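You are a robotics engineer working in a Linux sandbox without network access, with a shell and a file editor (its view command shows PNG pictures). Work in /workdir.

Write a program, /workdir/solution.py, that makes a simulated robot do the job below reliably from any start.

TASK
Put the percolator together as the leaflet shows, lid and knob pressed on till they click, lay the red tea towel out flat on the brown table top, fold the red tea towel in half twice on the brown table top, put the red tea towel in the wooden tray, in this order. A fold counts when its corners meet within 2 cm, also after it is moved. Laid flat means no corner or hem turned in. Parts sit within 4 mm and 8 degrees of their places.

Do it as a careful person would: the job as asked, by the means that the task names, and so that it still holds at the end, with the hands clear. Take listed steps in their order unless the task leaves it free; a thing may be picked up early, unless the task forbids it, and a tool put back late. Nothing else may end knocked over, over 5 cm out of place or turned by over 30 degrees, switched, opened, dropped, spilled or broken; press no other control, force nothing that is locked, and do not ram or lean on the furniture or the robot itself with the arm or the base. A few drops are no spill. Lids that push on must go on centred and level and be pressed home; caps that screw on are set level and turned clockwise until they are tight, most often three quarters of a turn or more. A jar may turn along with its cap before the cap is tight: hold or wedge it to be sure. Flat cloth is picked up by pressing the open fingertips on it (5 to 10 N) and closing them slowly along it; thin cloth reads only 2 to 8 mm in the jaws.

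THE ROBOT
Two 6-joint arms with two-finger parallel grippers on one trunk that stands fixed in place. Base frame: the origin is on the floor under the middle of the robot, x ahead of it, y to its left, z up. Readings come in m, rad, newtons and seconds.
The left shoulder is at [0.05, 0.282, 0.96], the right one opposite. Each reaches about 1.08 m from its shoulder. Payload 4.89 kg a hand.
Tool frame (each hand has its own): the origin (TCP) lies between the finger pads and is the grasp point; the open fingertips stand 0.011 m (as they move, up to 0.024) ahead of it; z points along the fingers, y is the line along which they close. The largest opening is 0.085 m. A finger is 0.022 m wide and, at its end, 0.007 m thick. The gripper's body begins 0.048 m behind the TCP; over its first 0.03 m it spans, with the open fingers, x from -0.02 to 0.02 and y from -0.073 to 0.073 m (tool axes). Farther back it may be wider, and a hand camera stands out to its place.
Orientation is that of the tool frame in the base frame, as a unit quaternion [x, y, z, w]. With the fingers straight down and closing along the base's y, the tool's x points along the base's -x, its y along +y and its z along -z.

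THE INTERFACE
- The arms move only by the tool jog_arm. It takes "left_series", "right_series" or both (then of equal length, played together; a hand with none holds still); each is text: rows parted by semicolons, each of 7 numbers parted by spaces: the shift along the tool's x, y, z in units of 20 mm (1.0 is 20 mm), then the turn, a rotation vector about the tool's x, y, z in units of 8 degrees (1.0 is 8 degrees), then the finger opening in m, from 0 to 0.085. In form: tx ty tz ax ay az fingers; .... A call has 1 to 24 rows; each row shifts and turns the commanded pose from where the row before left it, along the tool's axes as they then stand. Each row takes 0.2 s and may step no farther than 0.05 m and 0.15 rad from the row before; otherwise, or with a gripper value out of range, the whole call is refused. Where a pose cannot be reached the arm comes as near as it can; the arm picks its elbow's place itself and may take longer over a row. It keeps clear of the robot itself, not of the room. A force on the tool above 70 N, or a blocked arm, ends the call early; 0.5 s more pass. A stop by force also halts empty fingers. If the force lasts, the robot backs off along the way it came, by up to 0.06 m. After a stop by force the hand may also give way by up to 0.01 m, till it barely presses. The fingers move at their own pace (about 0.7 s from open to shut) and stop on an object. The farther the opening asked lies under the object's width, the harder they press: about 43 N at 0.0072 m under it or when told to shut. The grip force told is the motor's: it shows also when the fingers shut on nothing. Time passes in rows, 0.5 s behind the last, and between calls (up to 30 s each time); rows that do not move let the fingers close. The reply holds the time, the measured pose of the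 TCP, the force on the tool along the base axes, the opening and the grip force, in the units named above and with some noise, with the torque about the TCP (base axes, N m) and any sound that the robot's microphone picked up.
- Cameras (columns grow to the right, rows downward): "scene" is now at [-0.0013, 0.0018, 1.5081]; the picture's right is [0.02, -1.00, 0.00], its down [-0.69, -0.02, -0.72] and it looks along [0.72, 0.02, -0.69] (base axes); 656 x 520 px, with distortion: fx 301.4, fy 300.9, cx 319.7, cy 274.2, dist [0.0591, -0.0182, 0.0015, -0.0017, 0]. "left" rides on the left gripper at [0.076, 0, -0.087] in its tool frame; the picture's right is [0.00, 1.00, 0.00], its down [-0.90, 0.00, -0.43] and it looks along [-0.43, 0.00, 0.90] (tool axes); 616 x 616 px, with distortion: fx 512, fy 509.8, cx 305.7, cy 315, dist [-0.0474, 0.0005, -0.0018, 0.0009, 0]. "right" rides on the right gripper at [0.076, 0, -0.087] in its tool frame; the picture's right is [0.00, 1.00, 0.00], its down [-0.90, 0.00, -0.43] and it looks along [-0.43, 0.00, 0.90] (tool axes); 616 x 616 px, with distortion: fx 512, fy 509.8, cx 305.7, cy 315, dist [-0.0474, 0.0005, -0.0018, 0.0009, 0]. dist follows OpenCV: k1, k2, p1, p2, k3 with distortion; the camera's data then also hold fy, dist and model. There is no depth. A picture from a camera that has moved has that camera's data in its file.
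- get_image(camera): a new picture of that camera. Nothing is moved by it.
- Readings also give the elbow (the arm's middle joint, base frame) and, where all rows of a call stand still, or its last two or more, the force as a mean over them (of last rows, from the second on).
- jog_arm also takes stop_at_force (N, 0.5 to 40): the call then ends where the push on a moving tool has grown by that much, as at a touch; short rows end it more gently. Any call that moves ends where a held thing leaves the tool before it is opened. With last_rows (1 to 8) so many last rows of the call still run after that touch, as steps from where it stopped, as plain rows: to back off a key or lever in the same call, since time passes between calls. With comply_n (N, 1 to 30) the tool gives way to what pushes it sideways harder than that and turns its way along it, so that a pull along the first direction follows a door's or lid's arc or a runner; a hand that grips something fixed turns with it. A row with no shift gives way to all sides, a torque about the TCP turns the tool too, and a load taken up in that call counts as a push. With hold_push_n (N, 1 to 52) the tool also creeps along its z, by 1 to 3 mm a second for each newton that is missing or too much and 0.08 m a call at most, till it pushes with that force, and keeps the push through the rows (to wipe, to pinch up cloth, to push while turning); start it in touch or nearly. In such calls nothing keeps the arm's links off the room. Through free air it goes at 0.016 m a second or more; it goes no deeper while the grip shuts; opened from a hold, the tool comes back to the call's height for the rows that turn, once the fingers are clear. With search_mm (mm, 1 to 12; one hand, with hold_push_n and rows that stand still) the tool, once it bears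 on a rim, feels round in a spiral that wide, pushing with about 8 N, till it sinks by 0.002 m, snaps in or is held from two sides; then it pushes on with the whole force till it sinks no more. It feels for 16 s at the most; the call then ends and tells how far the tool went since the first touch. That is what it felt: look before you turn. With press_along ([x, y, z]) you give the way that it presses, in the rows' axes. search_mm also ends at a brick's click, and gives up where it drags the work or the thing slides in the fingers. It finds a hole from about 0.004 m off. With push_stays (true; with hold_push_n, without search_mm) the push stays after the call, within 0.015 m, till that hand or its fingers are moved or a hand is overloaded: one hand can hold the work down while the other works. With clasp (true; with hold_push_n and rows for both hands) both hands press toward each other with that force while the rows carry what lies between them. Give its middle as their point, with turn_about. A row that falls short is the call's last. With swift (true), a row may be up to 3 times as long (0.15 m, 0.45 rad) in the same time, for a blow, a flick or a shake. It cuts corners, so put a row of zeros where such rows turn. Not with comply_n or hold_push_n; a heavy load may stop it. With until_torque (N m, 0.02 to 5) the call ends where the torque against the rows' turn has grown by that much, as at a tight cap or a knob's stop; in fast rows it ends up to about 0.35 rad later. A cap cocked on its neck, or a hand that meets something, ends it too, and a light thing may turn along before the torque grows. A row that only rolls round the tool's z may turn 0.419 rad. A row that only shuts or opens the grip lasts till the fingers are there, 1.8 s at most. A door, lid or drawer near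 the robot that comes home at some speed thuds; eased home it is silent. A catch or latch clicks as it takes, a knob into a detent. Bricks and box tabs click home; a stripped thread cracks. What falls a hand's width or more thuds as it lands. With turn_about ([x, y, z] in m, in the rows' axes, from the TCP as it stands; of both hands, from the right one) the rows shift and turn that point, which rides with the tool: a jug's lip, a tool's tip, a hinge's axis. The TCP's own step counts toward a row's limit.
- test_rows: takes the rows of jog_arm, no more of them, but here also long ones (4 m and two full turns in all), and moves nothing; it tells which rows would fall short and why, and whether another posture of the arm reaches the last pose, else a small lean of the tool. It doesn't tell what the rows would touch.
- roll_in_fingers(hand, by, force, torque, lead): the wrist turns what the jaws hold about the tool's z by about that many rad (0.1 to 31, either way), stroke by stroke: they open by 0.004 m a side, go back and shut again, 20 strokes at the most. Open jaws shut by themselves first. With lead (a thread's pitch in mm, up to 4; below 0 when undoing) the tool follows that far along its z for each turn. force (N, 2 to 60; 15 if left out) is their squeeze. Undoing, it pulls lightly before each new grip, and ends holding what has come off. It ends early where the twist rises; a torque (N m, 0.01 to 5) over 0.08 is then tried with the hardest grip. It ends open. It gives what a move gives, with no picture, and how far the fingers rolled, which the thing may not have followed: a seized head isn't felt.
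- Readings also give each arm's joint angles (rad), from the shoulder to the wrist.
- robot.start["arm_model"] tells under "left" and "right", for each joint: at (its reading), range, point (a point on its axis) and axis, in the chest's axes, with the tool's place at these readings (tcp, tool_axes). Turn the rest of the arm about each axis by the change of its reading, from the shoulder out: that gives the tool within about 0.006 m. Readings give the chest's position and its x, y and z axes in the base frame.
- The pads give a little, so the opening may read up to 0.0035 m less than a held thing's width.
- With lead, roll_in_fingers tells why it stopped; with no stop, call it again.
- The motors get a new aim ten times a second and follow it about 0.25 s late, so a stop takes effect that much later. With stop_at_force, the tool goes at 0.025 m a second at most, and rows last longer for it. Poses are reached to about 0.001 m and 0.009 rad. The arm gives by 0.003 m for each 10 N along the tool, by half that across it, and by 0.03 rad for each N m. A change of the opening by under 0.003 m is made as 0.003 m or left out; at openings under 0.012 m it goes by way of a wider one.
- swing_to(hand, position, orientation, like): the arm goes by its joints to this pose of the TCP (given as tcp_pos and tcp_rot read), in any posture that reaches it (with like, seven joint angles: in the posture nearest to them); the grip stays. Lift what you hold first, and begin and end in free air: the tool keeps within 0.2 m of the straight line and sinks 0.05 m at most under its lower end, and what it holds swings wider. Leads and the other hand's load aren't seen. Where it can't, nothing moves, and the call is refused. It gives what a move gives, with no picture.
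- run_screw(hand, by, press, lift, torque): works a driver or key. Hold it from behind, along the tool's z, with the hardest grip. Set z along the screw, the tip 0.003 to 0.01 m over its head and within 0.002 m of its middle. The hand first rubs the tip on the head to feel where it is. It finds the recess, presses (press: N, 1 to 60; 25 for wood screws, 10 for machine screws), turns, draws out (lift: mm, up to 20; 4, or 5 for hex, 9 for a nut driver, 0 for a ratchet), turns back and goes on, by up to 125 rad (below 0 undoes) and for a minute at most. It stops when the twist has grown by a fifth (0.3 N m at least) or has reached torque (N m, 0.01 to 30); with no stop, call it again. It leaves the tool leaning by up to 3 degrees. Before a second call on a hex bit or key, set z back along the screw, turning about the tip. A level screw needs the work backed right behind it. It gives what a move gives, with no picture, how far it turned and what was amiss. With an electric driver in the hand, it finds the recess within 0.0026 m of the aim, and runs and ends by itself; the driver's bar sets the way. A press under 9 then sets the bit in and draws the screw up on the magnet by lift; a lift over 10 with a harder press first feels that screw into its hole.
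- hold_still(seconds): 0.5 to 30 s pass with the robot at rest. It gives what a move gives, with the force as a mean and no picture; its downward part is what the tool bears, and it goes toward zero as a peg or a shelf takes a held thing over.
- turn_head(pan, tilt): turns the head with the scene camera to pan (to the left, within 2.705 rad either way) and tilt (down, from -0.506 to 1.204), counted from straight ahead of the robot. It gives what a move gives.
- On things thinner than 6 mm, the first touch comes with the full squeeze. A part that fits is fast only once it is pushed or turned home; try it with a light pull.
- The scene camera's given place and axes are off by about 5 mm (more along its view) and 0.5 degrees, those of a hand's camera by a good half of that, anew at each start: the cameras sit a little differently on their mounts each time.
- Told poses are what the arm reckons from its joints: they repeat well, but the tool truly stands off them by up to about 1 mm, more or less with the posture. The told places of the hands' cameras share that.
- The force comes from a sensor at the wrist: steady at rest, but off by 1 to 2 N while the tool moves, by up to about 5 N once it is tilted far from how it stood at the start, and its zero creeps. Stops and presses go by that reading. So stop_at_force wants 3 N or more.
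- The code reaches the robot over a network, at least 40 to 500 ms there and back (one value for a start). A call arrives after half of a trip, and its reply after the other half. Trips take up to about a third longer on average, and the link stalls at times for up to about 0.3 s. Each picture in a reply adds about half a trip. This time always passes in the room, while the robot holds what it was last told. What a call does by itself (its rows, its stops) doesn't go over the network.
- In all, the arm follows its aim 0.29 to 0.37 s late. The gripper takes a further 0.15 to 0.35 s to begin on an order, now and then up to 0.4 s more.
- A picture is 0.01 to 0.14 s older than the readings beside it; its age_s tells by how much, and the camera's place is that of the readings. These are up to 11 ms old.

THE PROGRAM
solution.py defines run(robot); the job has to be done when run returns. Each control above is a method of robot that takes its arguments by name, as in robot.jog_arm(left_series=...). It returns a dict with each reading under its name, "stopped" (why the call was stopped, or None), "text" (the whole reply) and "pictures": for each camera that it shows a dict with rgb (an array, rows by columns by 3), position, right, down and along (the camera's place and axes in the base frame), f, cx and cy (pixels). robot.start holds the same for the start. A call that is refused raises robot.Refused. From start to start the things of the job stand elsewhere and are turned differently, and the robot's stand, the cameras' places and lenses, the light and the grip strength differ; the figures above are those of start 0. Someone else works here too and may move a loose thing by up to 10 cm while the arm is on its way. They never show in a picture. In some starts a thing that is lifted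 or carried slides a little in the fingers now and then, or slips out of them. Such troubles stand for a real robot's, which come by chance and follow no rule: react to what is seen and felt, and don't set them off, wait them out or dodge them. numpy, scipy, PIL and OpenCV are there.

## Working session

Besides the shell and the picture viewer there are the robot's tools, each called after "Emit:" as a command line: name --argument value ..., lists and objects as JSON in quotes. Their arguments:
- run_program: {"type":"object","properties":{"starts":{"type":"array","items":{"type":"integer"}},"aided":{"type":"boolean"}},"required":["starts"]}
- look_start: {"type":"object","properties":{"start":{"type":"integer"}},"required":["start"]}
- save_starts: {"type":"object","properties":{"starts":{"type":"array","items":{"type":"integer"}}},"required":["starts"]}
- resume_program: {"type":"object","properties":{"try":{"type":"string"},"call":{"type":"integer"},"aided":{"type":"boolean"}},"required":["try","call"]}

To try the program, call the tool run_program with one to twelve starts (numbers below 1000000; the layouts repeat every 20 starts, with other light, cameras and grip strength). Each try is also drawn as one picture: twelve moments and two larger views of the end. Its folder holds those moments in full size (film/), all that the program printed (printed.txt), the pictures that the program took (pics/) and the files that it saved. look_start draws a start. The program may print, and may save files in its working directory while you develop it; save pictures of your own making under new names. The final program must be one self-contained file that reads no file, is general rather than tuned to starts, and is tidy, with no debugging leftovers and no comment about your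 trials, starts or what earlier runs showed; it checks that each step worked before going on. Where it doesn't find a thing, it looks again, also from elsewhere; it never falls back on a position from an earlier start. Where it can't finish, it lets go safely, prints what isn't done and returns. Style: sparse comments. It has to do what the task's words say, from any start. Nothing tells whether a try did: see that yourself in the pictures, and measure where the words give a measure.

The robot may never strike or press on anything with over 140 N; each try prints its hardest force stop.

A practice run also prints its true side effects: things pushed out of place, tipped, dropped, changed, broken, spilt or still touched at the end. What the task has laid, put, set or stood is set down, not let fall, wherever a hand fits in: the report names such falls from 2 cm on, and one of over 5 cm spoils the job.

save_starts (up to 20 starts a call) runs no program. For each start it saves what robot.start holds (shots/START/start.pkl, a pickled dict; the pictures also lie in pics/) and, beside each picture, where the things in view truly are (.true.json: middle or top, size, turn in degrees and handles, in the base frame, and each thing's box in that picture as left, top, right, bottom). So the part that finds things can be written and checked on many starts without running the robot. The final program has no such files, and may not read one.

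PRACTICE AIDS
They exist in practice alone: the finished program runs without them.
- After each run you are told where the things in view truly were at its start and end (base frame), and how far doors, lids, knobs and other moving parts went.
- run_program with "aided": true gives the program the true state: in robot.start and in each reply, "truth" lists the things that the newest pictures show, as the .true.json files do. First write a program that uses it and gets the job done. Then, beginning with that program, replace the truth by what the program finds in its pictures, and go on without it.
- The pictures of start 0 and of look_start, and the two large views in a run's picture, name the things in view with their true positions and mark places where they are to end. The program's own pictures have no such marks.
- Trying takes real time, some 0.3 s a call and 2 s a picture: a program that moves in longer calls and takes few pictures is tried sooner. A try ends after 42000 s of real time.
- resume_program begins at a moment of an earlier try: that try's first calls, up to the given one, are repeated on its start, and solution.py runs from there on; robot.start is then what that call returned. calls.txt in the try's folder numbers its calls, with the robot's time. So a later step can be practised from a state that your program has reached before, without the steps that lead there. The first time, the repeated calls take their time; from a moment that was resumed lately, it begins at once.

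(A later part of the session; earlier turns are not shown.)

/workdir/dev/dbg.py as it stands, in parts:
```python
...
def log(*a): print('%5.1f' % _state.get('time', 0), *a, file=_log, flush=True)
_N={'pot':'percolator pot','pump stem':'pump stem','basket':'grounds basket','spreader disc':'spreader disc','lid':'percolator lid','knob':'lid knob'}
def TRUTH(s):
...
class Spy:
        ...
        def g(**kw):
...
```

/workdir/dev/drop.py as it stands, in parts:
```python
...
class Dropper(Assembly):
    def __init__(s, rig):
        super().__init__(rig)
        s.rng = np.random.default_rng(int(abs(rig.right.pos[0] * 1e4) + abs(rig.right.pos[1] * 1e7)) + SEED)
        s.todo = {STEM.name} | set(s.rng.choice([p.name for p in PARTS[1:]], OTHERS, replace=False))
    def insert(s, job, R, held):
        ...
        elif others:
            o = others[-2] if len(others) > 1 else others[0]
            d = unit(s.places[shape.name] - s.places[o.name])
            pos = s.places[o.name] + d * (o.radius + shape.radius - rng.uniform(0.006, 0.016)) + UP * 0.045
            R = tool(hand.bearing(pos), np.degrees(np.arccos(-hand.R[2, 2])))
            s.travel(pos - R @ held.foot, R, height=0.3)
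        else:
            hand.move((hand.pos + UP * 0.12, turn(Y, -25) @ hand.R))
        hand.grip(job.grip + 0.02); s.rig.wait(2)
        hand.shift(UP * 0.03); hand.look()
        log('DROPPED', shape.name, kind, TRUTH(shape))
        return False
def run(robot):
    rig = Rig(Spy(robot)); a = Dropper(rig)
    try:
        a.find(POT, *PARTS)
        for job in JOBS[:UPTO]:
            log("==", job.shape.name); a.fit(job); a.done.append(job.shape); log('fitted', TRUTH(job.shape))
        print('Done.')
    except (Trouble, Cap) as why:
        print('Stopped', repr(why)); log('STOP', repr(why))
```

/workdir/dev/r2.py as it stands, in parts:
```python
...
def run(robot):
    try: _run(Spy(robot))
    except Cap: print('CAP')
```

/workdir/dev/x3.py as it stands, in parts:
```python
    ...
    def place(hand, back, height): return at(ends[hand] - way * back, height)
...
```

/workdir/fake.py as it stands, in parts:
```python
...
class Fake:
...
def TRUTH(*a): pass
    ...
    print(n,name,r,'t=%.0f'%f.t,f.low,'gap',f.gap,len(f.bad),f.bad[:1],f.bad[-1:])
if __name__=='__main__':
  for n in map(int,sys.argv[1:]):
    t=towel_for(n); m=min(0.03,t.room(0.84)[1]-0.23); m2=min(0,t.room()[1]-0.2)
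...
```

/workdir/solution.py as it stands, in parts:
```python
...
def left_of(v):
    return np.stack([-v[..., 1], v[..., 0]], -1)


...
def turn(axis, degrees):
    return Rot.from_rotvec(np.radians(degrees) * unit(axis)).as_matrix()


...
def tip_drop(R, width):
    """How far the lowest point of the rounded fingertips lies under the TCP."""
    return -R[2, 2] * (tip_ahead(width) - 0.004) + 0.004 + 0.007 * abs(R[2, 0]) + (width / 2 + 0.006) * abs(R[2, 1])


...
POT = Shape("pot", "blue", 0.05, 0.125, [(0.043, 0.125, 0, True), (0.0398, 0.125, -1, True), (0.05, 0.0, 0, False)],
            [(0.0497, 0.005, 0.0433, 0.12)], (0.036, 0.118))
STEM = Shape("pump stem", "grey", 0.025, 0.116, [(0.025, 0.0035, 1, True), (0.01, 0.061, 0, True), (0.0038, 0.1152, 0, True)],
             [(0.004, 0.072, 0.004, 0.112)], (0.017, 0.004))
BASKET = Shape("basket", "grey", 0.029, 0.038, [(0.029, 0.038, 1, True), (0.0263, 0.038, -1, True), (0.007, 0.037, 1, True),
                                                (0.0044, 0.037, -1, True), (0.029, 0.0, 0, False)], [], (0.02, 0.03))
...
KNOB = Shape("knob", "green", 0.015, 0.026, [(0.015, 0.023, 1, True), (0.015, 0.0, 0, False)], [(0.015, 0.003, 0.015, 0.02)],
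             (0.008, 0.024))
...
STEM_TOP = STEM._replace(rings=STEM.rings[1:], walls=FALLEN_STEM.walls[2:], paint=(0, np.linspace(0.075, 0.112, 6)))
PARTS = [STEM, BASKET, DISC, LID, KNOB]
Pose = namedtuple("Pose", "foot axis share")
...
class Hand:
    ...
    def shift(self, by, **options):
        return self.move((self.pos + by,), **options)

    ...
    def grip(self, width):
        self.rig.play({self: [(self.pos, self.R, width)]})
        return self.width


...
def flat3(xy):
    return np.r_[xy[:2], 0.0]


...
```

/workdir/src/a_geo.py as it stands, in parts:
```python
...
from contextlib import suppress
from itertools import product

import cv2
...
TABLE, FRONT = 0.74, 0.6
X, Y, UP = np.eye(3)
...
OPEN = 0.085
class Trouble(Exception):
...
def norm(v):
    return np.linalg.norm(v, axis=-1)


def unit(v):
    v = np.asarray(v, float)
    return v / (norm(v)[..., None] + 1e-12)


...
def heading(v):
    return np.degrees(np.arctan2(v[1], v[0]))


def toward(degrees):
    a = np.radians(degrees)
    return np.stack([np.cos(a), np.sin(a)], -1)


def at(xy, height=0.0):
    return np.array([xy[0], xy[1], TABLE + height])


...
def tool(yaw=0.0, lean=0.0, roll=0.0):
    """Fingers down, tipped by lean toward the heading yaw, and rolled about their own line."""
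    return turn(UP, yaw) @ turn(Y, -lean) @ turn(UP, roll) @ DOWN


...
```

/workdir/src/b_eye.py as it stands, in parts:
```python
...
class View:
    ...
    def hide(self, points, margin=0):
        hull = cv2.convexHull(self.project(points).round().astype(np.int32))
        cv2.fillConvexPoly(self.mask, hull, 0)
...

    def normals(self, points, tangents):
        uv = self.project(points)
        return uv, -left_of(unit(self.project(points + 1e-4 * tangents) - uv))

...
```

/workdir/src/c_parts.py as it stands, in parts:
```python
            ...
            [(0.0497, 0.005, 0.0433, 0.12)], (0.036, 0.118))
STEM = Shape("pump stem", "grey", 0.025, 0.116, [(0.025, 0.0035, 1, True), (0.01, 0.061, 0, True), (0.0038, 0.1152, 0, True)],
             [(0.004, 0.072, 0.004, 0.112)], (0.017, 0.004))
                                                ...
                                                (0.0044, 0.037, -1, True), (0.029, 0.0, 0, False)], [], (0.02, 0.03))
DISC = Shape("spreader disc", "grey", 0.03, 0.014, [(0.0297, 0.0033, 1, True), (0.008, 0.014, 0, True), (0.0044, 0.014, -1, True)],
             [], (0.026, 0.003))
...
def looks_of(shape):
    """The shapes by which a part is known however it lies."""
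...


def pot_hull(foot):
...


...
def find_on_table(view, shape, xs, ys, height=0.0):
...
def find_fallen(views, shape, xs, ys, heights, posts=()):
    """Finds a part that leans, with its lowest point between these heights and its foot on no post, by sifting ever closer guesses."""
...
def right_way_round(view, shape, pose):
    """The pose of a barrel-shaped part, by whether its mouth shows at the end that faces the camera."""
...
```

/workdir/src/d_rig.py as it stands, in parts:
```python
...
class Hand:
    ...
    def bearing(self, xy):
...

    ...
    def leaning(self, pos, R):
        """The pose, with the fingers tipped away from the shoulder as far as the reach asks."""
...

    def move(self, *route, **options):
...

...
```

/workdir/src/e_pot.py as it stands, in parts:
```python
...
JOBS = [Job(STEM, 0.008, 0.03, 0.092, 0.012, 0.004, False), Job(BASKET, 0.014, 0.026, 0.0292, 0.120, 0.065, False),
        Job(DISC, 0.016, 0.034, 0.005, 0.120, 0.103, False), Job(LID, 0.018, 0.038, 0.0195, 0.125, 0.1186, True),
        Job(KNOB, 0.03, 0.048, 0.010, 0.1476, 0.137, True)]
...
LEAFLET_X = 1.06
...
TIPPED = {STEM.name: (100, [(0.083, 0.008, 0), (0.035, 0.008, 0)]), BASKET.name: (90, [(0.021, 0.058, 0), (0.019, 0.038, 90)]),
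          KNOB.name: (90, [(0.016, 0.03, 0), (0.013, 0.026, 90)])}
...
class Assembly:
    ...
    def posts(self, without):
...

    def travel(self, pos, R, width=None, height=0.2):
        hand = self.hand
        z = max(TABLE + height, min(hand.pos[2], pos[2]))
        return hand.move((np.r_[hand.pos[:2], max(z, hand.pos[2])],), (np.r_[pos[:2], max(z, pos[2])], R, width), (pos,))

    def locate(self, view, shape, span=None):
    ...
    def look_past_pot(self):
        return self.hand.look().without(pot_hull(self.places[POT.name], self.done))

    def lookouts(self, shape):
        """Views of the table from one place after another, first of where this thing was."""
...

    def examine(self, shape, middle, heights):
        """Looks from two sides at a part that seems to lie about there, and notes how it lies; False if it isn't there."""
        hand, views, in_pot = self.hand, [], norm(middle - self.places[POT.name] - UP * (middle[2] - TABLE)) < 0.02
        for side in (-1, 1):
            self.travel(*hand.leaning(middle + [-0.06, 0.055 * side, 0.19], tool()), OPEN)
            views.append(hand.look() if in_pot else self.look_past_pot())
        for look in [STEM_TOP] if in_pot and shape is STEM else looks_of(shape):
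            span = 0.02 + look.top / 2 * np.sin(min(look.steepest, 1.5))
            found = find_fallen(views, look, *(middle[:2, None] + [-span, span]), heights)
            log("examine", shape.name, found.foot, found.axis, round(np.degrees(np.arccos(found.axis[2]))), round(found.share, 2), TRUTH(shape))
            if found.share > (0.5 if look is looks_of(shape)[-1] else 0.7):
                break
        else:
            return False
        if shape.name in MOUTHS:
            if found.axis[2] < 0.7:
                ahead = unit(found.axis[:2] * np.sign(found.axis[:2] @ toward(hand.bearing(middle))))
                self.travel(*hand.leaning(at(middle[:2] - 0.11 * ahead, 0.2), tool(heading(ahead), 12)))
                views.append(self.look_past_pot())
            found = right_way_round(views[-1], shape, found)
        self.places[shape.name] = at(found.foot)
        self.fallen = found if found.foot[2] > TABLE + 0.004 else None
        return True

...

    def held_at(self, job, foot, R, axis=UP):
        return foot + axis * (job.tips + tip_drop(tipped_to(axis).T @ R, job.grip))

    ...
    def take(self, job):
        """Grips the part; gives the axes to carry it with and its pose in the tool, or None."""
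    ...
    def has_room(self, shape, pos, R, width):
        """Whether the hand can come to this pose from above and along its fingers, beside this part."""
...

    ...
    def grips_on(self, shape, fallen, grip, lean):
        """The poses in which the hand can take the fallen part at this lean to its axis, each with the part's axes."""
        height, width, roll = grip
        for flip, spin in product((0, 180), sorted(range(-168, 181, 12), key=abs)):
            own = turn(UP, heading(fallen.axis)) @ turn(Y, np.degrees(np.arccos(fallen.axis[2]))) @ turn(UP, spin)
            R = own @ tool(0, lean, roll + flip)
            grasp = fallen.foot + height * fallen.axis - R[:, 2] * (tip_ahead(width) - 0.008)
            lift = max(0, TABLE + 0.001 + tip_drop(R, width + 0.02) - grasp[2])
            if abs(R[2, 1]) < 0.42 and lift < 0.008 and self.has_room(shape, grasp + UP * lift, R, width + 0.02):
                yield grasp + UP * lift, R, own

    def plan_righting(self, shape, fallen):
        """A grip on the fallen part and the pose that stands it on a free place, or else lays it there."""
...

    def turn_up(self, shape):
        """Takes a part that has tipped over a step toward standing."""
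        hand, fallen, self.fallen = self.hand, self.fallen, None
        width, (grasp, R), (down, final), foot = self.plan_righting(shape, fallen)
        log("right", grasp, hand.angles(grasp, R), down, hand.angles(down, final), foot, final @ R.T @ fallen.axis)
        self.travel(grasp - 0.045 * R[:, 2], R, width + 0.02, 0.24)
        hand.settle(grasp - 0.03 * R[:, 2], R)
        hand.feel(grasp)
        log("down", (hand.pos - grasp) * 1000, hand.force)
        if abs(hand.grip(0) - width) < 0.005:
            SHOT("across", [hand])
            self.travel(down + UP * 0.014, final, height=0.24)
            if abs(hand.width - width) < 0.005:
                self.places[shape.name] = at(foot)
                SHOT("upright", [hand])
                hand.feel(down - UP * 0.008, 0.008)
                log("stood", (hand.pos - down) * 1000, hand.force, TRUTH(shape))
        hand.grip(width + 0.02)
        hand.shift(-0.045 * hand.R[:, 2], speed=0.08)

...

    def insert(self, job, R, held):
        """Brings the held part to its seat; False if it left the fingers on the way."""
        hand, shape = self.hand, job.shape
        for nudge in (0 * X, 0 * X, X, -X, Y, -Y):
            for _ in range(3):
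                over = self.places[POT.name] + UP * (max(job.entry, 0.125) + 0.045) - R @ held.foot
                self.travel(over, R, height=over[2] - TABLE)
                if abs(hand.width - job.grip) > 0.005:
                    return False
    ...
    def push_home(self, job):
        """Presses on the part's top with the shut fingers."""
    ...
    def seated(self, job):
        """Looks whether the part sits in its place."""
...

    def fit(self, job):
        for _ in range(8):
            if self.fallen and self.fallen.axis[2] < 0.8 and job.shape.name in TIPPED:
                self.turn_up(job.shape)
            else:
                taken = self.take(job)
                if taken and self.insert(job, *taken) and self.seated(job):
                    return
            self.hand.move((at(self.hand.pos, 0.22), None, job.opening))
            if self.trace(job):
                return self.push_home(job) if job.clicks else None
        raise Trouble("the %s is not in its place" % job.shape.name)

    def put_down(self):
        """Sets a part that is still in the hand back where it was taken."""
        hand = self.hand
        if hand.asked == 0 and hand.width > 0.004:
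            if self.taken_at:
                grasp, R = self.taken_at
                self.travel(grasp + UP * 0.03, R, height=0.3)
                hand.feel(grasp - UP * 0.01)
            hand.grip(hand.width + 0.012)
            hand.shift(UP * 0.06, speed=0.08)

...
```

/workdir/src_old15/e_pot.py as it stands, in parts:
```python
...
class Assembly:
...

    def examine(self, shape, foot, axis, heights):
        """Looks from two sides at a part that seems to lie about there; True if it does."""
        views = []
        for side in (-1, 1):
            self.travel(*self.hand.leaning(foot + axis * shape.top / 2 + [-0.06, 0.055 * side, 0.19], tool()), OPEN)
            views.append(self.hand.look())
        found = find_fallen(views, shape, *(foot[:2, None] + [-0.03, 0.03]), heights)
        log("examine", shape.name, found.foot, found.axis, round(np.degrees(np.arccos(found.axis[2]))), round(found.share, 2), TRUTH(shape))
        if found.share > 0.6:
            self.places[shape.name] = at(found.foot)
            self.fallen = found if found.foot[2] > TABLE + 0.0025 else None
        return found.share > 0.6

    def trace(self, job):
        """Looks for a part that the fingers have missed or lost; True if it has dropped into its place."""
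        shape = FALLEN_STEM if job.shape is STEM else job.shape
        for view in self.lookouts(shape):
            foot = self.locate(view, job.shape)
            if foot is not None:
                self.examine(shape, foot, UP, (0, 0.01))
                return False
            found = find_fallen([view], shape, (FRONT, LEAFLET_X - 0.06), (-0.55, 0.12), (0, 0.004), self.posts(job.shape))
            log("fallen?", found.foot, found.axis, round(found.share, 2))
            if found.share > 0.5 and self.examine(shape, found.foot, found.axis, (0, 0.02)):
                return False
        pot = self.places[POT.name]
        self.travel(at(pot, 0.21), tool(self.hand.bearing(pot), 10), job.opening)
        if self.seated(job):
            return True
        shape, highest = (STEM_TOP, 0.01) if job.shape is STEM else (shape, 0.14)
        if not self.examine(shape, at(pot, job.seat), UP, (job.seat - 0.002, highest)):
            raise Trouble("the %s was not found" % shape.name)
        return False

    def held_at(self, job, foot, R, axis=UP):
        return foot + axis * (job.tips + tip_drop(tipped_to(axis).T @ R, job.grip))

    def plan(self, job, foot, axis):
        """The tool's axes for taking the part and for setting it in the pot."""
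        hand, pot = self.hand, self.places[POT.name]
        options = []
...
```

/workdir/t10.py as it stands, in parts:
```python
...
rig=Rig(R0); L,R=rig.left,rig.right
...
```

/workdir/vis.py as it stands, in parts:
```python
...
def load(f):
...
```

```bash
cd /workdir && python3 - <<'E'
p='src/e_pot.py'; s=open(p).read()
def rep(a,b):
    global s
    assert s.count(a)==1,(s.count(a),a)
    s=s.replace(a,b)
def between(a,b,new):
    global s
    i,j=s.index(a),s.index(b); s=s[:i]+new+s[j:]
rep("pot_hull(self.places[POT.name], self.done)","pot_hull(self.places[POT.name])")
between('    def examine(self','    def held_at(','''    def examine(self, shape, foot, axis, heights):
        """Looks from two sides at a part that seems to lie about there, and notes how it lies; False if it isn't there."""
        hand, views, middle = self.hand, [], foot + axis * shape.top / 2
        in_pot = norm(foot[:2] - self.places[POT.name][:2]) < 0.01
        for side in (-1, 1):
            self.travel(*hand.leaning(middle + [-0.06, 0.055 * side, 0.19], tool()), OPEN)
            views.append(hand.look() if in_pot else self.look_past_pot())
        for look in [STEM_TOP] if in_pot and shape is STEM else looks_of(shape):
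            found = find_fallen(views, look, *(foot[:2, None] + [-0.042, 0.042]), heights)
            log("examine", shape.name, found.foot, found.axis, round(np.degrees(np.arccos(found.axis[2]))), round(found.share, 2), TRUTH(shape))
            if found.share > (0.7 if look is BASKET else 0.5):
                break
        else:
            return False
        if shape.name in MOUTHS:
            if found.axis[2] < 0.7 and not in_pot:
                ahead = unit(found.axis[:2] * np.sign(found.axis[:2] @ toward(hand.bearing(middle))))
                self.travel(*hand.leaning(at(middle[:2] - 0.11 * ahead, 0.2), tool(heading(ahead), 12)))
                views.append(self.look_past_pot())
            found = right_way_round(views[-1], shape, found)
        self.places[shape.name] = at(found.foot)
        self.fallen = found if in_pot or found.foot[2] > TABLE + 0.004 or found.axis[2] < 0.99 else None
        return True

    def trace(self, shape):
        """Looks over the table for a part that the fingers have missed or lost; True if it is there."""
        for view in self.lookouts(shape):
            guesses = [find_on_table(view, shape, (FRONT, LEAFLET_X), (-0.6, 0.3))] + [
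                find_fallen([view], look, (FRONT, LEAFLET_X - 0.06), (-0.55, 0.12), (0, 0.004), self.posts(shape)) for look in looks_of(shape)]
            foot, axis, share = max(guesses, key=lambda guess: guess.share)
            log("fallen?", foot, axis, round(share, 2))
            if share > 0.55 and self.examine(shape, foot, axis, (0, 0.02)):
                return True
        return False

    def lies_askew(self, job, felt_home):
        """Whether a part that isn't on the table lies in the pot, but not in its place."""
        shape, pot = job.shape, self.places[POT.name]
        self.travel(at(pot, 0.21), tool(self.hand.bearing(pot), 10), job.opening)
        if self.seated(job):
            return False
        if self.examine(shape, at(pot, job.seat), UP, (job.seat - 0.002, 0.01 if shape is STEM else 0.15)):
            return self.fallen.axis[2] < 0.99 or norm(self.fallen.foot - at(pot, job.seat)) > 0.006
        if not felt_home:
            raise Trouble("the %s was not found" % shape.name)
        return False

''')
between('    def fit(self, job)','    def put_down(','''    def fit(self, job):
        self.fallen = None
        for _ in range(8):
            felt_home = False
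            if self.fallen and self.fallen.axis[2] < 0.8 and job.shape.name in TIPPED:
                self.turn_up(job.shape)
            else:
                taken = self.take(job)
                felt_home = taken and self.insert(job, *taken)
                if felt_home and self.seated(job):
                    return
            self.hand.move((at(self.hand.pos, 0.22), None, job.opening))
            if not self.trace(job.shape) and not self.lies_askew(job, felt_home):
                return self.push_home(job) if job.clicks else None
        raise Trouble("the %s is not in its place" % job.shape.name)

''')
open(p,'w').write(s)
p='src/b_eye.py'; s=open(p).read()
rep('''    def normals(self''','''    def without(self, points):
        view = copy(self)
        view.mask = self.mask.copy()
        view.hide(points, 2)
        return view

    def normals(self''')
open(p,'w').write(s)
p='src/a_geo.py'; s=open(p).read()
rep('''from itertools import product
''','''from copy import copy
from itertools import islice, product
''')
open(p,'w').write(s)
E
cat > t41.py <<'E'
# kinematic check of righting over places and headings: t41.py PART TILT N...
exec(open('fake.py').read().split("if __name__=='__main__':\n  for n")[0])
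import json
names={'percolator pot':'pot','pump stem':'pump stem','grounds basket':'basket','spreader disc':'spreader disc','percolator lid':'lid','lid knob':'knob'}
ok=bad=0; rng=np.random.default_rng(1); its=[]
job={'stem':JOBS[0],'basket':JOBS[1],'knob':JOBS[4]}[sys.argv[1]]; shape=job.shape; tilt=np.radians(float(sys.argv[2]))
for n in map(int,sys.argv[3:]):
    d=json.load(open('shots/%d/pics/000_scene.true.json'%n)); d=d if isinstance(d,list) else d['things']
    for k in range(3):
        f=Fake(); f.taut=1; rig.robot=f; rig.reply=f.r; L.asked=R.asked=OPEN
        A=Assembly(rig); A.done=PARTS[:PARTS.index(shape)]
        for t in d:
            if t['name'] in names: A.places[names[t['name']]]=at(t['centre'])
            if t['name']=='percolator pot': A.spout=t['yaw']
        f.posts=A.posts(shape)+[(FRONT+50,0,50,0)]
        while 1:
            h=rng.uniform(0,360); axis=np.r_[toward(h)*np.sin(tilt),np.cos(tilt)]; u=rng.uniform()
            foot=at(u*A.places[shape.name][:2]+(1-u)*A.places['pot'][:2]+rng.normal(size=2)*0.04,shape.radius*np.sin(tilt) if tilt<3 else shape.top)
            pts=((0,0.02),(0.06,0.01),(0.116,0.004)) if shape is STEM else ((shape.top/2,shape.radius),)
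            if all(norm((foot+s*axis)[:2]-p[:2])>p[2]+r for p in A.posts(shape) for s,r in pts) and 0.62<(foot+shape.top*axis)[0]<0.98 and 0.62<foot[0]<0.98: break
        A.fallen=Pose(foot,axis,1); t0=time.time(); got=[]
        globals()['log']=lambda *a: got.append(a)
        g0=R.grip
        try:
            for it in range(4):
                w=A.plan_righting(shape,A.fallen)[0]
                type(R).width=property(lambda s:w)
                A.turn_up(shape); g=[g for g in got if g[0]=='right'][-1]
                A.fallen=Pose(g[5],g[6],1); R.move((at(R.pos,0.22),)); A.travel(at(g[5],0.31),tool(0,3))
                if g[6][2]>0.9: break
            ok+=it<3; its.append(it)
            if it>1 or f.bad: print(n,foot[:2].round(2),round(h),it,[(g[2].round(),g[3].round(2),g[4].round()) for g in got if g[0]=='right'][:1],f.low[0],len(f.bad),f.bad[:1],'%.1fs'%(time.time()-t0))
        except Trouble as e: bad+=1; print(n,foot[:2].round(2),round(h),'FAIL',it,'pot',norm(foot[:2]-A.places['pot'][:2]).round(3),'%.1fs'%(time.time()-t0))
print(sys.argv[1:3],ok,bad,np.bincount(its))
E
nproc; for a in "stem 100.4" "basket 90" "basket 179" "knob 90" "knob 179"; do (timeout 500 python3 t41.py $a 0 1 2 3 4 5 6 7 8 9 > "v/r_$a.txt" 2>&1 &) ; done; sleep 100; tail -n 12 v/r_*.txt | cut -c1-250
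```

```text
2
==> v/r_basket 179.txt <==
1 [ 0.74 -0.12] 69 1 [(array([-64.,  -4.,   0.,  93.]), array([ 0.66, -0.41,  0.78]), array([ 18.,  18.,   0., 135.]))] -0.001 2 [('right', [0.737, -0.068, 0.981], 63)] 1.4s
6 [ 0.82 -0.26] 273 1 [(array([ 76.,  20.,   0., -75.]), array([ 0.67, -0.13,  0.78]), array([10., -0.,  0., 90.]))] -0.005 2 [('right', [0.838, -0.317, 0.98], 79)] 0.5s
6 [ 0.85 -0.35] 137 1 [(array([ 64.,  13.,   0., -79.]), array([ 0.66, -0.13,  0.78]), array([ -18.,   18.,    0., -135.]))] -0.001 2 [('right', [0.855, -0.402, 0.982], 64)] 0.7s
['basket', '179'] 30 0 [ 0 30]

==> v/r_basket 90.txt <==
9 [ 0.82 -0.34] 343 0 [(array([ -8.,  15.,   0., -18.]), array([ 0.66, -0.43,  0.76]), array([ 39., -68.,   0.,  30.]))] -0.0 1 [('right', [0.857, -0.334, 0.981], 17)] 0.9s
['basket', '90'] 30 0 [21  9]

==> v/r_knob 179.txt <==
2 [ 0.7 -0.2] 14 1 [(array([-62.,  17.,   0.,  74.]), array([ 0.67, -0.42,  0.77]), array([ 18.,  18.,   0., 135.]))] -0.005 2 [('right', [0.716, -0.149, 0.982], 63)] 1.2s
4 [ 0.85 -0.13] 322 1 [(array([-63., -19.,   0., 106.]), array([ 0.66, -0.15,  0.77]), array([  0.,  25.,   0., 180.]))] -0.005 3 [('right', [0.834, -0.079, 0.981], 65)] 0.9s
6 [ 0.72 -0.03] 93 1 [(array([-62., -16.,   0., 105.]), array([ 0.66, -0.41,  0.77]), array([ 18.,  18.,   0., 135.]))] -0.005 2 [('right', [0.705, 0.017, 0.982], 63)] 0.5s
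['knob', '179'] 30 0 [ 0 30]

==> v/r_knob 90.txt <==
0 [ 0.86 -0.26] 14 FAIL 0 pot 0.085 0.5s
8 [ 0.91 -0.3 ] 10 FAIL 0 pot 0.072 0.4s
9 [ 0.81 -0.12] 217 FAIL 0 pot 0.067 0.2s
9 [ 0.71 -0.09] 27 0 [(array([-11.,  21.,   0.,  27.]), array([ 0.66, -0.42,  0.76]), array([ -0., -66.,   0.,   0.]))] -0.005 1 [('right', [0.748, -0.068, 0.975], 24)] 0.5s
['knob', '90'] 27 3 [22  5]

==> v/r_stem 100.4.txt <==
2 [ 0.73 -0.31] 242 FAIL 0 pot 0.191 0.5s
6 [ 0.79 -0.11] 75 0 [(array([-25.,  -6.,   0.,  75.]), array([ 0.65, -0.12,  0.83]), array([ -0., -78.,   0.,   0.]))] 0.002 1 [('right', [0.8, -0.001, 0.98], 25)] 1.4s
6 [ 0.86 -0.03] 285 FAIL 0 pot 0.176 1.6s
6 [ 0.74 -0.07] 27 FAIL 0 pot 0.13 1.4s
8 [ 0.79 -0.19] 64 0 [(array([-25.,  -1.,   0.,  64.]), array([ 0.65, -0.27,  0.83]), array([ -0., -78.,   0.,   0.]))] 0.002 1 [('right', [0.605, -0.271, 0.827], 78)] 0.7s
['stem', '100.4'] 27 3 [21  6]
```

```bash
cd /workdir && python3 - <<'E'
p='src/e_pot.py'; s=open(p).read()
def rep(a,b):
    global s
    assert s.count(a)==1,(s.count(a),a)
    s=s.replace(a,b)
rep("tip_drop(R, width + 0.02) - grasp[2])","tip_drop(R, width + 0.006) - grasp[2])")
rep("lift < 0.008 and","lift < 0.01 and")
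rep('''        return hand.move((np.r_[hand.pos[:2], max(z, hand.pos[2])],), (np.r_[pos[:2], max(z, pos[2])], R, width), (pos,))
''','''        hand.move((np.r_[hand.pos[:2], max(z, hand.pos[2])],), (np.r_[pos[:2], max(z, pos[2])], R, width), (pos,))
''')
rep('''        self.travel(grasp - 0.045 * R[:, 2], R, width + 0.02, 0.24)
''','''        self.swing(grasp - 0.045 * R[:, 2], R, width + 0.02)
''')
rep('''            self.travel(down + UP * 0.014, final, height=0.24)
''','''            self.swing(down + UP * 0.014, final)
''')
rep('''    def turn_up(self, shape):''','''    def swing(self, pos, R, width=None):
        """Travels to a steeply leaning pose; the arm may fall short on the way, so the hand waits above till it is there."""
        hand = self.hand
        hand.move((at(hand.pos, max(hand.pos[2] - TABLE, 0.24)),))
        if not any(hand.move((at(pos, 0.24), R, width)) for _ in range(3)):
            raise Trouble("the arm does not come round")
        hand.move((pos, R))

    def turn_up(self, shape):''')
open(p,'w').write(s)
p='dev/drop.py'; s=open(p).read()
i,j=s.index("        s.todo = "),s.index("    def insert(")
s=s[:i]+"        s.todo = {STEM.name, BASKET.name, KNOB.name}\n"+s[j:]
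i,j=s.index("        kind = "),s.index("        hand.grip(job.grip + 0.02)")
s=s[:i]+'''        kind = 'table'
        if shape is KNOB and rng.uniform() < 0.6:
            kind = 'pot'; off = toward(rng.uniform(0, 360)) * rng.uniform(0.006, 0.014)
            s.travel(pot + np.r_[off, 0.16] - R @ held.foot, R, height=0.3)
        else:
            hand.shift(UP * 0.06)
            for k in range(300):
                h = rng.uniform(0, 360); way = turn(flat3(left_of(toward(h))), rng.uniform(68, 80)) @ hand.R
                spot = s.places[shape.name][:2] + rng.normal(size=2) * 0.03
                pos = at(spot, 0.045 if shape is not KNOB else 0.04) - way @ held.foot
                line = np.linspace(spot, spot + toward(h) * shape.top, 4); P = np.array(s.posts(shape))
                if 0.64 < line[:, 0].min() and line[:, 0].max() < 0.95 and (norm(line[:, None] - P[:, :2]) - P[:, 2]).min() > 0.032 and s.has_room(shape, pos, way, 0.05): break
            else: return super().insert(job, R, held)
            s.swing(pos, way)
'''+s[j:]
s=s.replace("log('STOP', repr(why))","log('STOP', repr(why)); a.put_down()").replace("except (Trouble, Cap) as why:","except Cap: print('CAP')\n    except Trouble as why:")
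open(p,'w').write(s)
E
for a in "stem 100.4" "knob 90" ; do (timeout 500 python3 t41.py $a 0 1 2 3 4 5 6 7 8 9 > "v/r_$a.txt" 2>&1 &) ; done; sleep 45; tail -n 12 v/r_stem*.txt "v/r_knob 90.txt" | cut -c1-250; cat src/[a-z]_*.py dev/dbg.py dev/drop.py > solution.py; echo "CAP=600;SEED=0;OTHERS=2;UPTO=5" >> solution.py; python3 -c "import ast;ast.parse(open('solution.py').read())"
```

```text
==> v/r_stem 100.4.txt <==
2 [ 0.73 -0.31] 242 FAIL 0 pot 0.191 0.2s
6 [ 0.79 -0.11] 75 0 [(array([-39., -14.,   0.,  72.]), array([ 0.65, -0.12,  0.83]), array([ -0., -66.,   0.,   0.]))] -0.001 4 [('right', [0.789, 0.007, 0.982], 41)] 0.2s
6 [ 0.86 -0.03] 285 FAIL 0 pot 0.176 0.5s
6 [ 0.74 -0.07] 27 FAIL 0 pot 0.13 0.6s
['stem', '100.4'] 27 3 [24  3]

==> v/r_knob 90.txt <==
0 [ 0.86 -0.26] 14 FAIL 0 pot 0.085 0.1s
8 [ 0.91 -0.3 ] 10 FAIL 0 pot 0.072 0.2s
9 [ 0.81 -0.12] 217 FAIL 0 pot 0.067 0.1s
9 [ 0.71 -0.09] 27 0 [(array([-11.,  21.,   0.,  27.]), array([ 0.66, -0.42,  0.76]), array([ -0., -66.,   0.,   0.]))] -0.005 3 [('right', [0.743, -0.076, 0.983], 23)] 0.1s
['knob', '90'] 27 3 [22  5]
```

Emit:
run_program --starts '[212,213,214,215,216,217,218,219,220,221,222,223]' --aided true

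```text
start 212: the program ran to its end; ended at 340 s after 196 calls; force stops 0; side effects: none; picture: runs/045_start212/film.png
truly, at the start (base frame, m): percolator pot middle [0.906, -0.162, 0.802], turned -8.0 degrees; pump stem middle [0.942, -0.294, 0.798], turned 150.0 degrees; grounds basket middle [0.794, -0.286, 0.759], turned 161.0 degrees; spreader disc middle [0.751, -0.18, 0.747], turned -73.0 degrees; percolator lid middle [0.683, -0.287, 0.754], turned -166.0 degrees; lid knob middle [0.848, -0.389, 0.753], turned 48.0 degrees; red tea towel middle [0.842, 0.127, 0.758], its own corners [[0.746, 0.125, 0.744], [0.837, 0.179, 0.747], [0.995, 0.202, 0.741], [0.849, 0.03, 0.742]], 30% lying open; brown table top top [0.91, 0.1, 0.74], turned -90.0 degrees; wooden tray inside top [0.938, 0.429, 0.744], turned -63.0 degrees
truly, at the end (base frame, m): percolator pot middle [0.906, -0.162, 0.802], turned -8.0 degrees; percolator lid middle [0.903, -0.162, 0.873], turned -161.0 degrees; lid knob middle [0.76, -0.335, 0.753], turned 82.0 degrees; red tea towel middle [0.842, 0.127, 0.758], its own corners [[0.746, 0.125, 0.744], [0.837, 0.179, 0.747], [0.995, 0.202, 0.741], [0.849, 0.03, 0.742]], 30% lying open; brown table top top [0.91, 0.1, 0.74], turned -90.0 degrees; wooden tray inside top [0.938, 0.429, 0.744], turned -63.0 degrees; leaflet middle [1.111, -0.32, 0.873], turned -89.0 degrees
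Stopped Trouble('the knob would not go into its place')

start 213: the program ran to its end; ended at 365 s after 206 calls; force stops 0; side effects: none; picture: runs/045_start213/film.png
truly, at the start (base frame, m): percolator pot middle [0.844, -0.103, 0.802], turned -6.0 degrees; pump stem middle [0.876, 0.006, 0.798], turned 115.0 degrees; grounds basket middle [0.672, -0.21, 0.759], turned -80.0 degrees; spreader disc middle [0.84, -0.289, 0.747], turned -16.0 degrees; percolator lid middle [0.677, -0.072, 0.754], turned 78.0 degrees; lid knob middle [0.695, -0.29, 0.753], turned -128.0 degrees; red tea towel middle [0.938, 0.18, 0.758], its own corners [[0.842, 0.189, 0.741], [0.946, 0.221, 0.741], [1.087, 0.255, 0.741], [0.928, 0.081, 0.741]], 31% lying open; brown table top top [0.91, 0.2, 0.74], turned -90.0 degrees; wooden tray inside top [0.823, 0.461, 0.744], turned -115.0 degrees
truly, at the end (base frame, m): percolator pot middle [0.845, -0.103, 0.802], turned -6.0 degrees; pump stem middle [0.842, -0.104, 0.802], turned 93.0 degrees; percolator lid middle [0.842, -0.103, 0.873], turned 71.0 degrees; lid knob middle [0.67, -0.42, 0.753], turned -159.0 degrees; red tea towel middle [0.938, 0.18, 0.758], its own corners [[0.842, 0.189, 0.741], [0.946, 0.221, 0.741], [1.087, 0.255, 0.741], [0.928, 0.081, 0.741]], 31% lying open; brown table top top [0.91, 0.2, 0.74], turned -90.0 degrees; wooden tray inside top [0.823, 0.461, 0.744], turned -115.0 degrees
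Stopped Trouble('the knob would not go into its place')

start 214: the program ran to its end; ended at 35 s after 22 calls; force stops 0; side effects: none; picture: runs/045_start214/film.png
truly, at the start (base frame, m): percolator pot middle [0.901, -0.19, 0.802], turned -12.0 degrees; pump stem middle [0.8, -0.059, 0.798], turned 68.0 degrees; grounds basket middle [0.863, -0.368, 0.759], turned 123.0 degrees; spreader disc middle [0.701, -0.041, 0.747], turned -87.0 degrees; percolator lid middle [0.709, -0.294, 0.754], turned -127.0 degrees; lid knob middle [0.875, -0.08, 0.753], turned -176.0 degrees; red tea towel middle [0.877, 0.115, 0.761], its own corners [[0.785, 0.114, 0.741], [0.883, 0.157, 0.745], [1.016, 0.194, 0.741], [0.861, 0.042, 0.741]], 25% lying open; brown table top top [0.91, 0.15, 0.74], turned -90.0 degrees; wooden tray inside top [0.841, 0.376, 0.744], turned -98.0 degrees
truly, at the end (base frame, m): percolator pot middle [0.901, -0.19, 0.802], turned -12.0 degrees; pump stem middle [0.8, -0.059, 0.798], turned 68.0 degrees; spreader disc middle [0.701, -0.041, 0.747], turned -87.0 degrees; percolator lid middle [0.709, -0.294, 0.754], turned -127.0 degrees; lid knob middle [0.875, -0.08, 0.753], turned -176.0 degrees; red tea towel middle [0.877, 0.115, 0.761], its own corners [[0.785, 0.114, 0.741], [0.883, 0.157, 0.745], [1.016, 0.194, 0.741], [0.861, 0.042, 0.741]], 25% lying open; brown table top top [0.91, 0.15, 0.74], turned -90.0 degrees; wooden tray inside top [0.841, 0.376, 0.744], turned -98.0 degrees; leaflet middle [1.117, -0.298, 0.873], turned -91.0 degrees
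Stopped Trouble('the arm does not come round')

start 215: the program ran to its end; ended at 399 s after 190 calls; force stops 0; side effects: perc knob on the floor; picture: runs/045_start215/film.png
truly, at the start (base frame, m): percolator pot middle [0.802, -0.204, 0.802], turned 174.0 degrees; pump stem middle [0.657, 0.053, 0.798], turned -151.0 degrees; grounds basket middle [0.888, -0.45, 0.759], turned -70.0 degrees; spreader disc middle [0.685, -0.053, 0.747], turned 28.0 degrees; percolator lid middle [0.725, -0.394, 0.754], turned 33.0 degrees; lid knob middle [0.671, -0.207, 0.753], turned -172.0 degrees; red tea towel middle [0.901, 0.158, 0.759], its own corners [[0.801, 0.152, 0.741], [0.894, 0.202, 0.741], [1.053, 0.233, 0.741], [0.909, 0.085, 0.741]], 28% lying open; brown table top top [0.91, 0.1, 0.74], turned -90.0 degrees; wooden tray inside top [0.802, 0.432, 0.744], turned -86.0 degrees; wooden tray middle [0.802, 0.432, 0.755], turned -86.0 degrees
truly, at the end (base frame, m): percolator pot middle [0.805, -0.204, 0.802], turned 174.0 degrees; pump stem middle [0.807, -0.205, 0.802], turned 176.0 degrees; spreader disc middle [0.808, -0.205, 0.85], turned 14.0 degrees; percolator lid middle [0.808, -0.204, 0.873], turned 47.0 degrees; lid knob middle [0.751, -0.433, 0.013], turned 4.0 degrees; red tea towel middle [0.901, 0.158, 0.759], its own corners [[0.801, 0.152, 0.741], [0.894, 0.202, 0.741], [1.053, 0.233, 0.741], [0.909, 0.085, 0.741]], 28% lying open; brown table top top [0.91, 0.1, 0.74], turned -90.0 degrees; wooden tray inside top [0.802, 0.432, 0.744], turned -86.0 degrees; wooden tray middle [0.802, 0.432, 0.755], turned -86.0 degrees; leaflet middle [1.074, -0.315, 0.873], turned -92.0 degrees
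Stopped Trouble('the knob was not found')

start 216: the program ran to its end; ended at 324 s after 166 calls; force stops 0; side effects: perc knob on the floor; picture: runs/045_start216/film.png
truly, at the start (base frame, m): percolator pot middle [0.821, -0.121, 0.802], turned -7.0 degrees; pump stem middle [0.646, -0.084, 0.798], turned -56.0 degrees; grounds basket middle [0.794, -0.273, 0.759], turned 162.0 degrees; spreader disc middle [0.901, -0.367, 0.747], turned 55.0 degrees; percolator lid middle [0.67, -0.258, 0.754], turned -27.0 degrees; lid knob middle [0.769, -0.405, 0.753], turned 76.0 degrees; red tea towel middle [0.88, 0.064, 0.756], its own corners [[0.806, 0.121, 0.741], [0.907, 0.094, 0.743], [1.058, 0.054, 0.741], [0.842, -0.041, 0.741]], 31% lying open; brown table top top [0.91, 0.1, 0.74], turned -90.0 degrees; wooden tray inside top [0.894, 0.363, 0.744], turned -64.0 degrees
truly, at the end (base frame, m): percolator pot middle [0.821, -0.122, 0.802], turned -7.0 degrees; percolator lid middle [0.819, -0.121, 0.873], turned -20.0 degrees; red tea towel middle [0.88, 0.064, 0.756], its own corners [[0.806, 0.121, 0.741], [0.907, 0.094, 0.743], [1.058, 0.054, 0.741], [0.842, -0.041, 0.741]], 31% lying open; brown table top top [0.91, 0.1, 0.74], turned -90.0 degrees; wooden tray inside top [0.894, 0.363, 0.744], turned -64.0 degrees
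Stopped Trouble('the knob was not found')

start 217: the program ran to its end; ended at 399 s after 184 calls; force stops 0; side effects: perc knob on the floor; picture: runs/045_start217/film.png
truly, at the start (base frame, m): percolator pot middle [0.894, -0.135, 0.802], turned -147.0 degrees; pump stem middle [0.918, -0.358, 0.798], turned 56.0 degrees; grounds basket middle [0.71, -0.087, 0.759], turned -144.0 degrees; spreader disc middle [0.736, -0.246, 0.747], turned -51.0 degrees; percolator lid middle [0.677, -0.37, 0.754], turned 42.0 degrees; lid knob middle [0.899, -0.291, 0.753], turned -2.0 degrees; red tea towel middle [0.909, 0.109, 0.757], its own corners [[0.831, 0.133, 0.741], [0.924, 0.156, 0.741], [1.052, 0.149, 0.741], [0.969, -0.046, 0.741]], 30% lying open; brown table top top [0.91, 0.1, 0.74], turned -90.0 degrees; wooden tray inside top [0.823, 0.402, 0.744], turned -91.0 degrees
truly, at the end (base frame, m): percolator pot middle [0.895, -0.133, 0.802], turned -147.0 degrees; percolator lid middle [0.897, -0.132, 0.873], turned 57.0 degrees; lid knob middle [0.408, -0.659, 0.013], turned 83.0 degrees; red tea towel middle [0.909, 0.109, 0.757], its own corners [[0.831, 0.133, 0.741], [0.924, 0.156, 0.741], [1.052, 0.149, 0.741], [0.969, -0.046, 0.741]], 30% lying open; brown table top top [0.91, 0.1, 0.74], turned -90.0 degrees; wooden tray inside top [0.823, 0.402, 0.744], turned -91.0 degrees; leaflet middle [1.122, -0.264, 0.873], turned -91.0 degrees
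Stopped Trouble('the knob was not found')

start 218: the program ran to its end; ended at 292 s after 170 calls; force stops 0; side effects: none; picture: runs/045_start218/film.png
truly, at the start (base frame, m): percolator pot middle [0.899, -0.135, 0.802], turned 59.0 degrees; pump stem middle [0.892, -0.412, 0.798], turned -172.0 degrees; grounds basket middle [0.674, -0.03, 0.759], turned -79.0 degrees; spreader disc middle [0.752, -0.062, 0.747], turned 90.0 degrees; percolator lid middle [0.685, -0.275, 0.754], turned -60.0 degrees; lid knob middle [0.753, -0.142, 0.753], turned 94.0 degrees; red tea towel middle [0.848, 0.111, 0.759], its own corners [[0.775, 0.118, 0.741], [0.865, 0.155, 0.744], [0.99, 0.15, 0.741], [0.84, -0.001, 0.741]], 27% lying open; wooden tray inside top [0.835, 0.462, 0.744], turned -103.0 degrees; wooden tray middle [0.835, 0.462, 0.755], turned -103.0 degrees
truly, at the end (base frame, m): percolator pot middle [0.9, -0.135, 0.802], turned 59.0 degrees; percolator lid middle [0.899, -0.137, 0.873], turned -54.0 degrees; lid knob middle [0.899, -0.137, 0.89], turned 93.0 degrees; red tea towel middle [0.848, 0.111, 0.759], its own corners [[0.775, 0.118, 0.741], [0.865, 0.155, 0.744], [0.99, 0.15, 0.741], [0.84, -0.001, 0.741]], 27% lying open; wooden tray inside top [0.835, 0.462, 0.744], turned -103.0 degrees; leaflet middle [1.106, -0.295, 0.873], turned -88.0 degrees; wooden tray middle [0.835, 0.462, 0.755], turned -103.0 degrees
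Done.

start 219: the program ran to its end; ended at 358 s after 175 calls; force stops 0; side effects: perc knob on the floor; picture: runs/045_start219/film.png
truly, at the start (base frame, m): percolator pot middle [0.89, -0.126, 0.802], turned -76.0 degrees; pump stem middle [0.736, -0.314, 0.798], turned -31.0 degrees; grounds basket middle [0.647, -0.228, 0.759], turned 76.0 degrees; spreader disc middle [0.738, -0.066, 0.747], turned 42.0 degrees; percolator lid middle [0.903, -0.369, 0.754], turned 58.0 degrees; lid knob middle [0.816, -0.265, 0.753], turned 61.0 degrees; red tea towel middle [0.872, 0.203, 0.757], its own corners [[0.776, 0.202, 0.741], [0.86, 0.259, 0.743], [1.03, 0.262, 0.741], [0.875, 0.087, 0.741]], 31% lying open; brown table top top [0.91, 0.15, 0.74], turned -90.0 degrees; wooden tray inside top [0.9, 0.527, 0.744], turned -69.0 degrees
truly, at the end (base frame, m): percolator pot middle [0.89, -0.126, 0.802], turned -77.0 degrees; spreader disc middle [0.889, -0.121, 0.85], turned 36.0 degrees; percolator lid middle [0.889, -0.123, 0.873], turned 74.0 degrees; red tea towel middle [0.872, 0.203, 0.757], its own corners [[0.776, 0.202, 0.741], [0.86, 0.259, 0.743], [1.03, 0.262, 0.741], [0.875, 0.087, 0.741]], 31% lying open; brown table top top [0.91, 0.15, 0.74], turned -90.0 degrees; wooden tray inside top [0.9, 0.527, 0.744], turned -69.0 degrees; leaflet middle [1.095, -0.299, 0.873], turned -87.0 degrees
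Stopped Trouble('the knob was not found')

start 220: the program ran to its end; ended at 331 s after 162 calls; force stops 0; side effects: perc knob on the floor; picture: runs/045_start220/film.png
truly, at the start (base frame, m): percolator pot middle [0.918, -0.2, 0.802], turned 0.0 degrees; pump stem middle [0.712, -0.254, 0.798], turned -54.0 degrees; grounds basket middle [0.946, -0.402, 0.759], turned -149.0 degrees; spreader disc middle [0.659, -0.014, 0.747], turned -9.0 degrees; percolator lid middle [0.713, -0.374, 0.754], turned 22.0 degrees; lid knob middle [0.924, -0.32, 0.753], turned 26.0 degrees; red tea towel middle [0.885, 0.067, 0.759], its own corners [[0.805, 0.096, 0.741], [0.902, 0.114, 0.743], [1.059, 0.069, 0.741], [0.885, -0.024, 0.741]], 28% lying open; brown table top top [0.91, 0.1, 0.74], turned -90.0 degrees; wooden tray inside top [0.839, 0.455, 0.744], turned -89.0 degrees; wooden tray middle [0.839, 0.455, 0.755], turned -89.0 degrees
truly, at the end (base frame, m): percolator pot middle [0.918, -0.2, 0.802], turned 0.0 degrees; spreader disc middle [0.917, -0.201, 0.85], turned -29.0 degrees; percolator lid middle [0.916, -0.2, 0.873], turned 32.0 degrees; red tea towel middle [0.885, 0.067, 0.759], its own corners [[0.805, 0.096, 0.741], [0.902, 0.114, 0.743], [1.059, 0.069, 0.741], [0.885, -0.024, 0.741]], 28% lying open; brown table top top [0.91, 0.1, 0.74], turned -90.0 degrees; wooden tray inside top [0.839, 0.455, 0.744], turned -89.0 degrees; leaflet middle [1.114, -0.34, 0.873], turned -90.0 degrees; wooden tray middle [0.839, 0.455, 0.755], turned -89.0 degrees
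Stopped Trouble('the knob was not found')

start 221: the program ran to its end; ended at 295 s after 166 calls; force stops 0; side effects: none; picture: runs/045_start221/film.png
truly, at the start (base frame, m): percolator pot middle [0.89, -0.154, 0.802], turned 15.0 degrees; pump stem middle [0.679, -0.368, 0.798], turned 80.0 degrees; grounds basket middle [0.731, -0.15, 0.759], turned -109.0 degrees; spreader disc middle [0.725, -0.057, 0.747], turned 97.0 degrees; percolator lid middle [0.926, -0.351, 0.754], turned 108.0 degrees; lid knob middle [0.683, -0.253, 0.753], turned 30.0 degrees; red tea towel middle [0.915, 0.123, 0.758], its own corners [[0.814, 0.126, 0.741], [0.916, 0.17, 0.741], [1.091, 0.172, 0.741], [0.908, 0.026, 0.741]], 29% lying open; brown table top top [0.91, 0.1, 0.74], turned -90.0 degrees; wooden tray inside top [0.926, 0.482, 0.744], turned -87.0 degrees; wooden tray middle [0.926, 0.482, 0.755], turned -87.0 degrees
truly, at the end (base frame, m): percolator pot middle [0.89, -0.153, 0.802], turned 15.0 degrees; percolator lid middle [0.888, -0.154, 0.873], turned 121.0 degrees; lid knob middle [0.672, -0.42, 0.753], turned 95.0 degrees; red tea towel middle [0.915, 0.123, 0.758], its own corners [[0.814, 0.126, 0.741], [0.916, 0.17, 0.741], [1.091, 0.172, 0.741], [0.908, 0.026, 0.741]], 29% lying open; brown table top top [0.91, 0.1, 0.74], turned -90.0 degrees; wooden tray inside top [0.926, 0.482, 0.744], turned -87.0 degrees; wooden tray middle [0.926, 0.482, 0.755], turned -87.0 degrees; leaflet middle [1.115, -0.3, 0.873], turned -89.0 degrees
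Stopped Trouble('the arm does not come round')

start 222: the program ran to its end; ended at 389 s after 195 calls; force stops 0; side effects: none; picture: runs/045_start222/film.png
truly, at the start (base frame, m): percolator pot middle [0.853, -0.156, 0.802], turned 73.0 degrees; pump stem middle [0.789, -0.314, 0.798], turned -2.0 degrees; grounds basket middle [0.666, -0.345, 0.759], turned -71.0 degrees; spreader disc middle [0.729, -0.121, 0.747], turned 3.0 degrees; percolator lid middle [0.767, -0.409, 0.754], turned 93.0 degrees; lid knob middle [0.695, -0.249, 0.753], turned 179.0 degrees; red tea towel middle [0.868, 0.134, 0.762], its own corners [[0.782, 0.153, 0.741], [0.883, 0.175, 0.741], [1.019, 0.17, 0.742], [0.856, 0.062, 0.741]], 21% lying open; wooden tray inside top [0.845, 0.449, 0.744], turned -118.0 degrees
truly, at the end (base frame, m): percolator pot middle [0.854, -0.156, 0.802], turned 73.0 degrees; percolator lid middle [0.853, -0.159, 0.873], turned 110.0 degrees; lid knob middle [0.853, -0.159, 0.89], turned -57.0 degrees; red tea towel middle [0.868, 0.134, 0.762], its own corners [[0.782, 0.153, 0.741], [0.883, 0.175, 0.741], [1.019, 0.17, 0.742], [0.856, 0.062, 0.741]], 21% lying open; brown table top top [0.91, 0.1, 0.74], turned -90.0 degrees; wooden tray inside top [0.845, 0.449, 0.744], turned -118.0 degrees; leaflet middle [1.114, -0.295, 0.873], turned -88.0 degrees
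Done.

start 223: the program ran to its end; ended at 324 s after 164 calls; force stops 0; side effects: none; picture: runs/045_start223/film.png
truly, at the start (base frame, m): percolator pot middle [0.928, -0.189, 0.802], turned -78.0 degrees; pump stem middle [0.8, -0.069, 0.798], turned -72.0 degrees; grounds basket middle [0.894, -0.329, 0.759], turned -173.0 degrees; spreader disc middle [0.698, -0.061, 0.747], turned -41.0 degrees; percolator lid middle [0.686, -0.38, 0.754], turned -41.0 degrees; lid knob middle [0.809, -0.163, 0.753], turned -136.0 degrees; red tea towel middle [0.848, 0.129, 0.758], its own corners [[0.765, 0.14, 0.741], [0.853, 0.179, 0.741], [0.994, 0.188, 0.741], [0.893, 0.044, 0.741]], 29% lying open; brown table top top [0.91, 0.1, 0.74], turned -90.0 degrees; wooden tray inside top [0.886, 0.357, 0.744], turned -92.0 degrees; wooden tray middle [0.886, 0.357, 0.755], turned -92.0 degrees
truly, at the end (base frame, m): percolator pot middle [0.926, -0.189, 0.802], turned -78.0 degrees; percolator lid middle [0.926, -0.186, 0.873], turned -30.0 degrees; lid knob middle [0.926, -0.186, 0.89], turned -149.0 degrees; red tea towel middle [0.848, 0.129, 0.758], its own corners [[0.765, 0.14, 0.741], [0.853, 0.179, 0.741], [0.994, 0.188, 0.741], [0.893, 0.044, 0.741]], 29% lying open; brown table top top [0.91, 0.1, 0.74], turned -90.0 degrees; wooden tray inside top [0.886, 0.357, 0.744], turned -92.0 degrees; leaflet middle [1.115, -0.338, 0.873], turned -88.0 degrees; wooden tray middle [0.886, 0.357, 0.755], turned -92.0 degrees
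Done.
```

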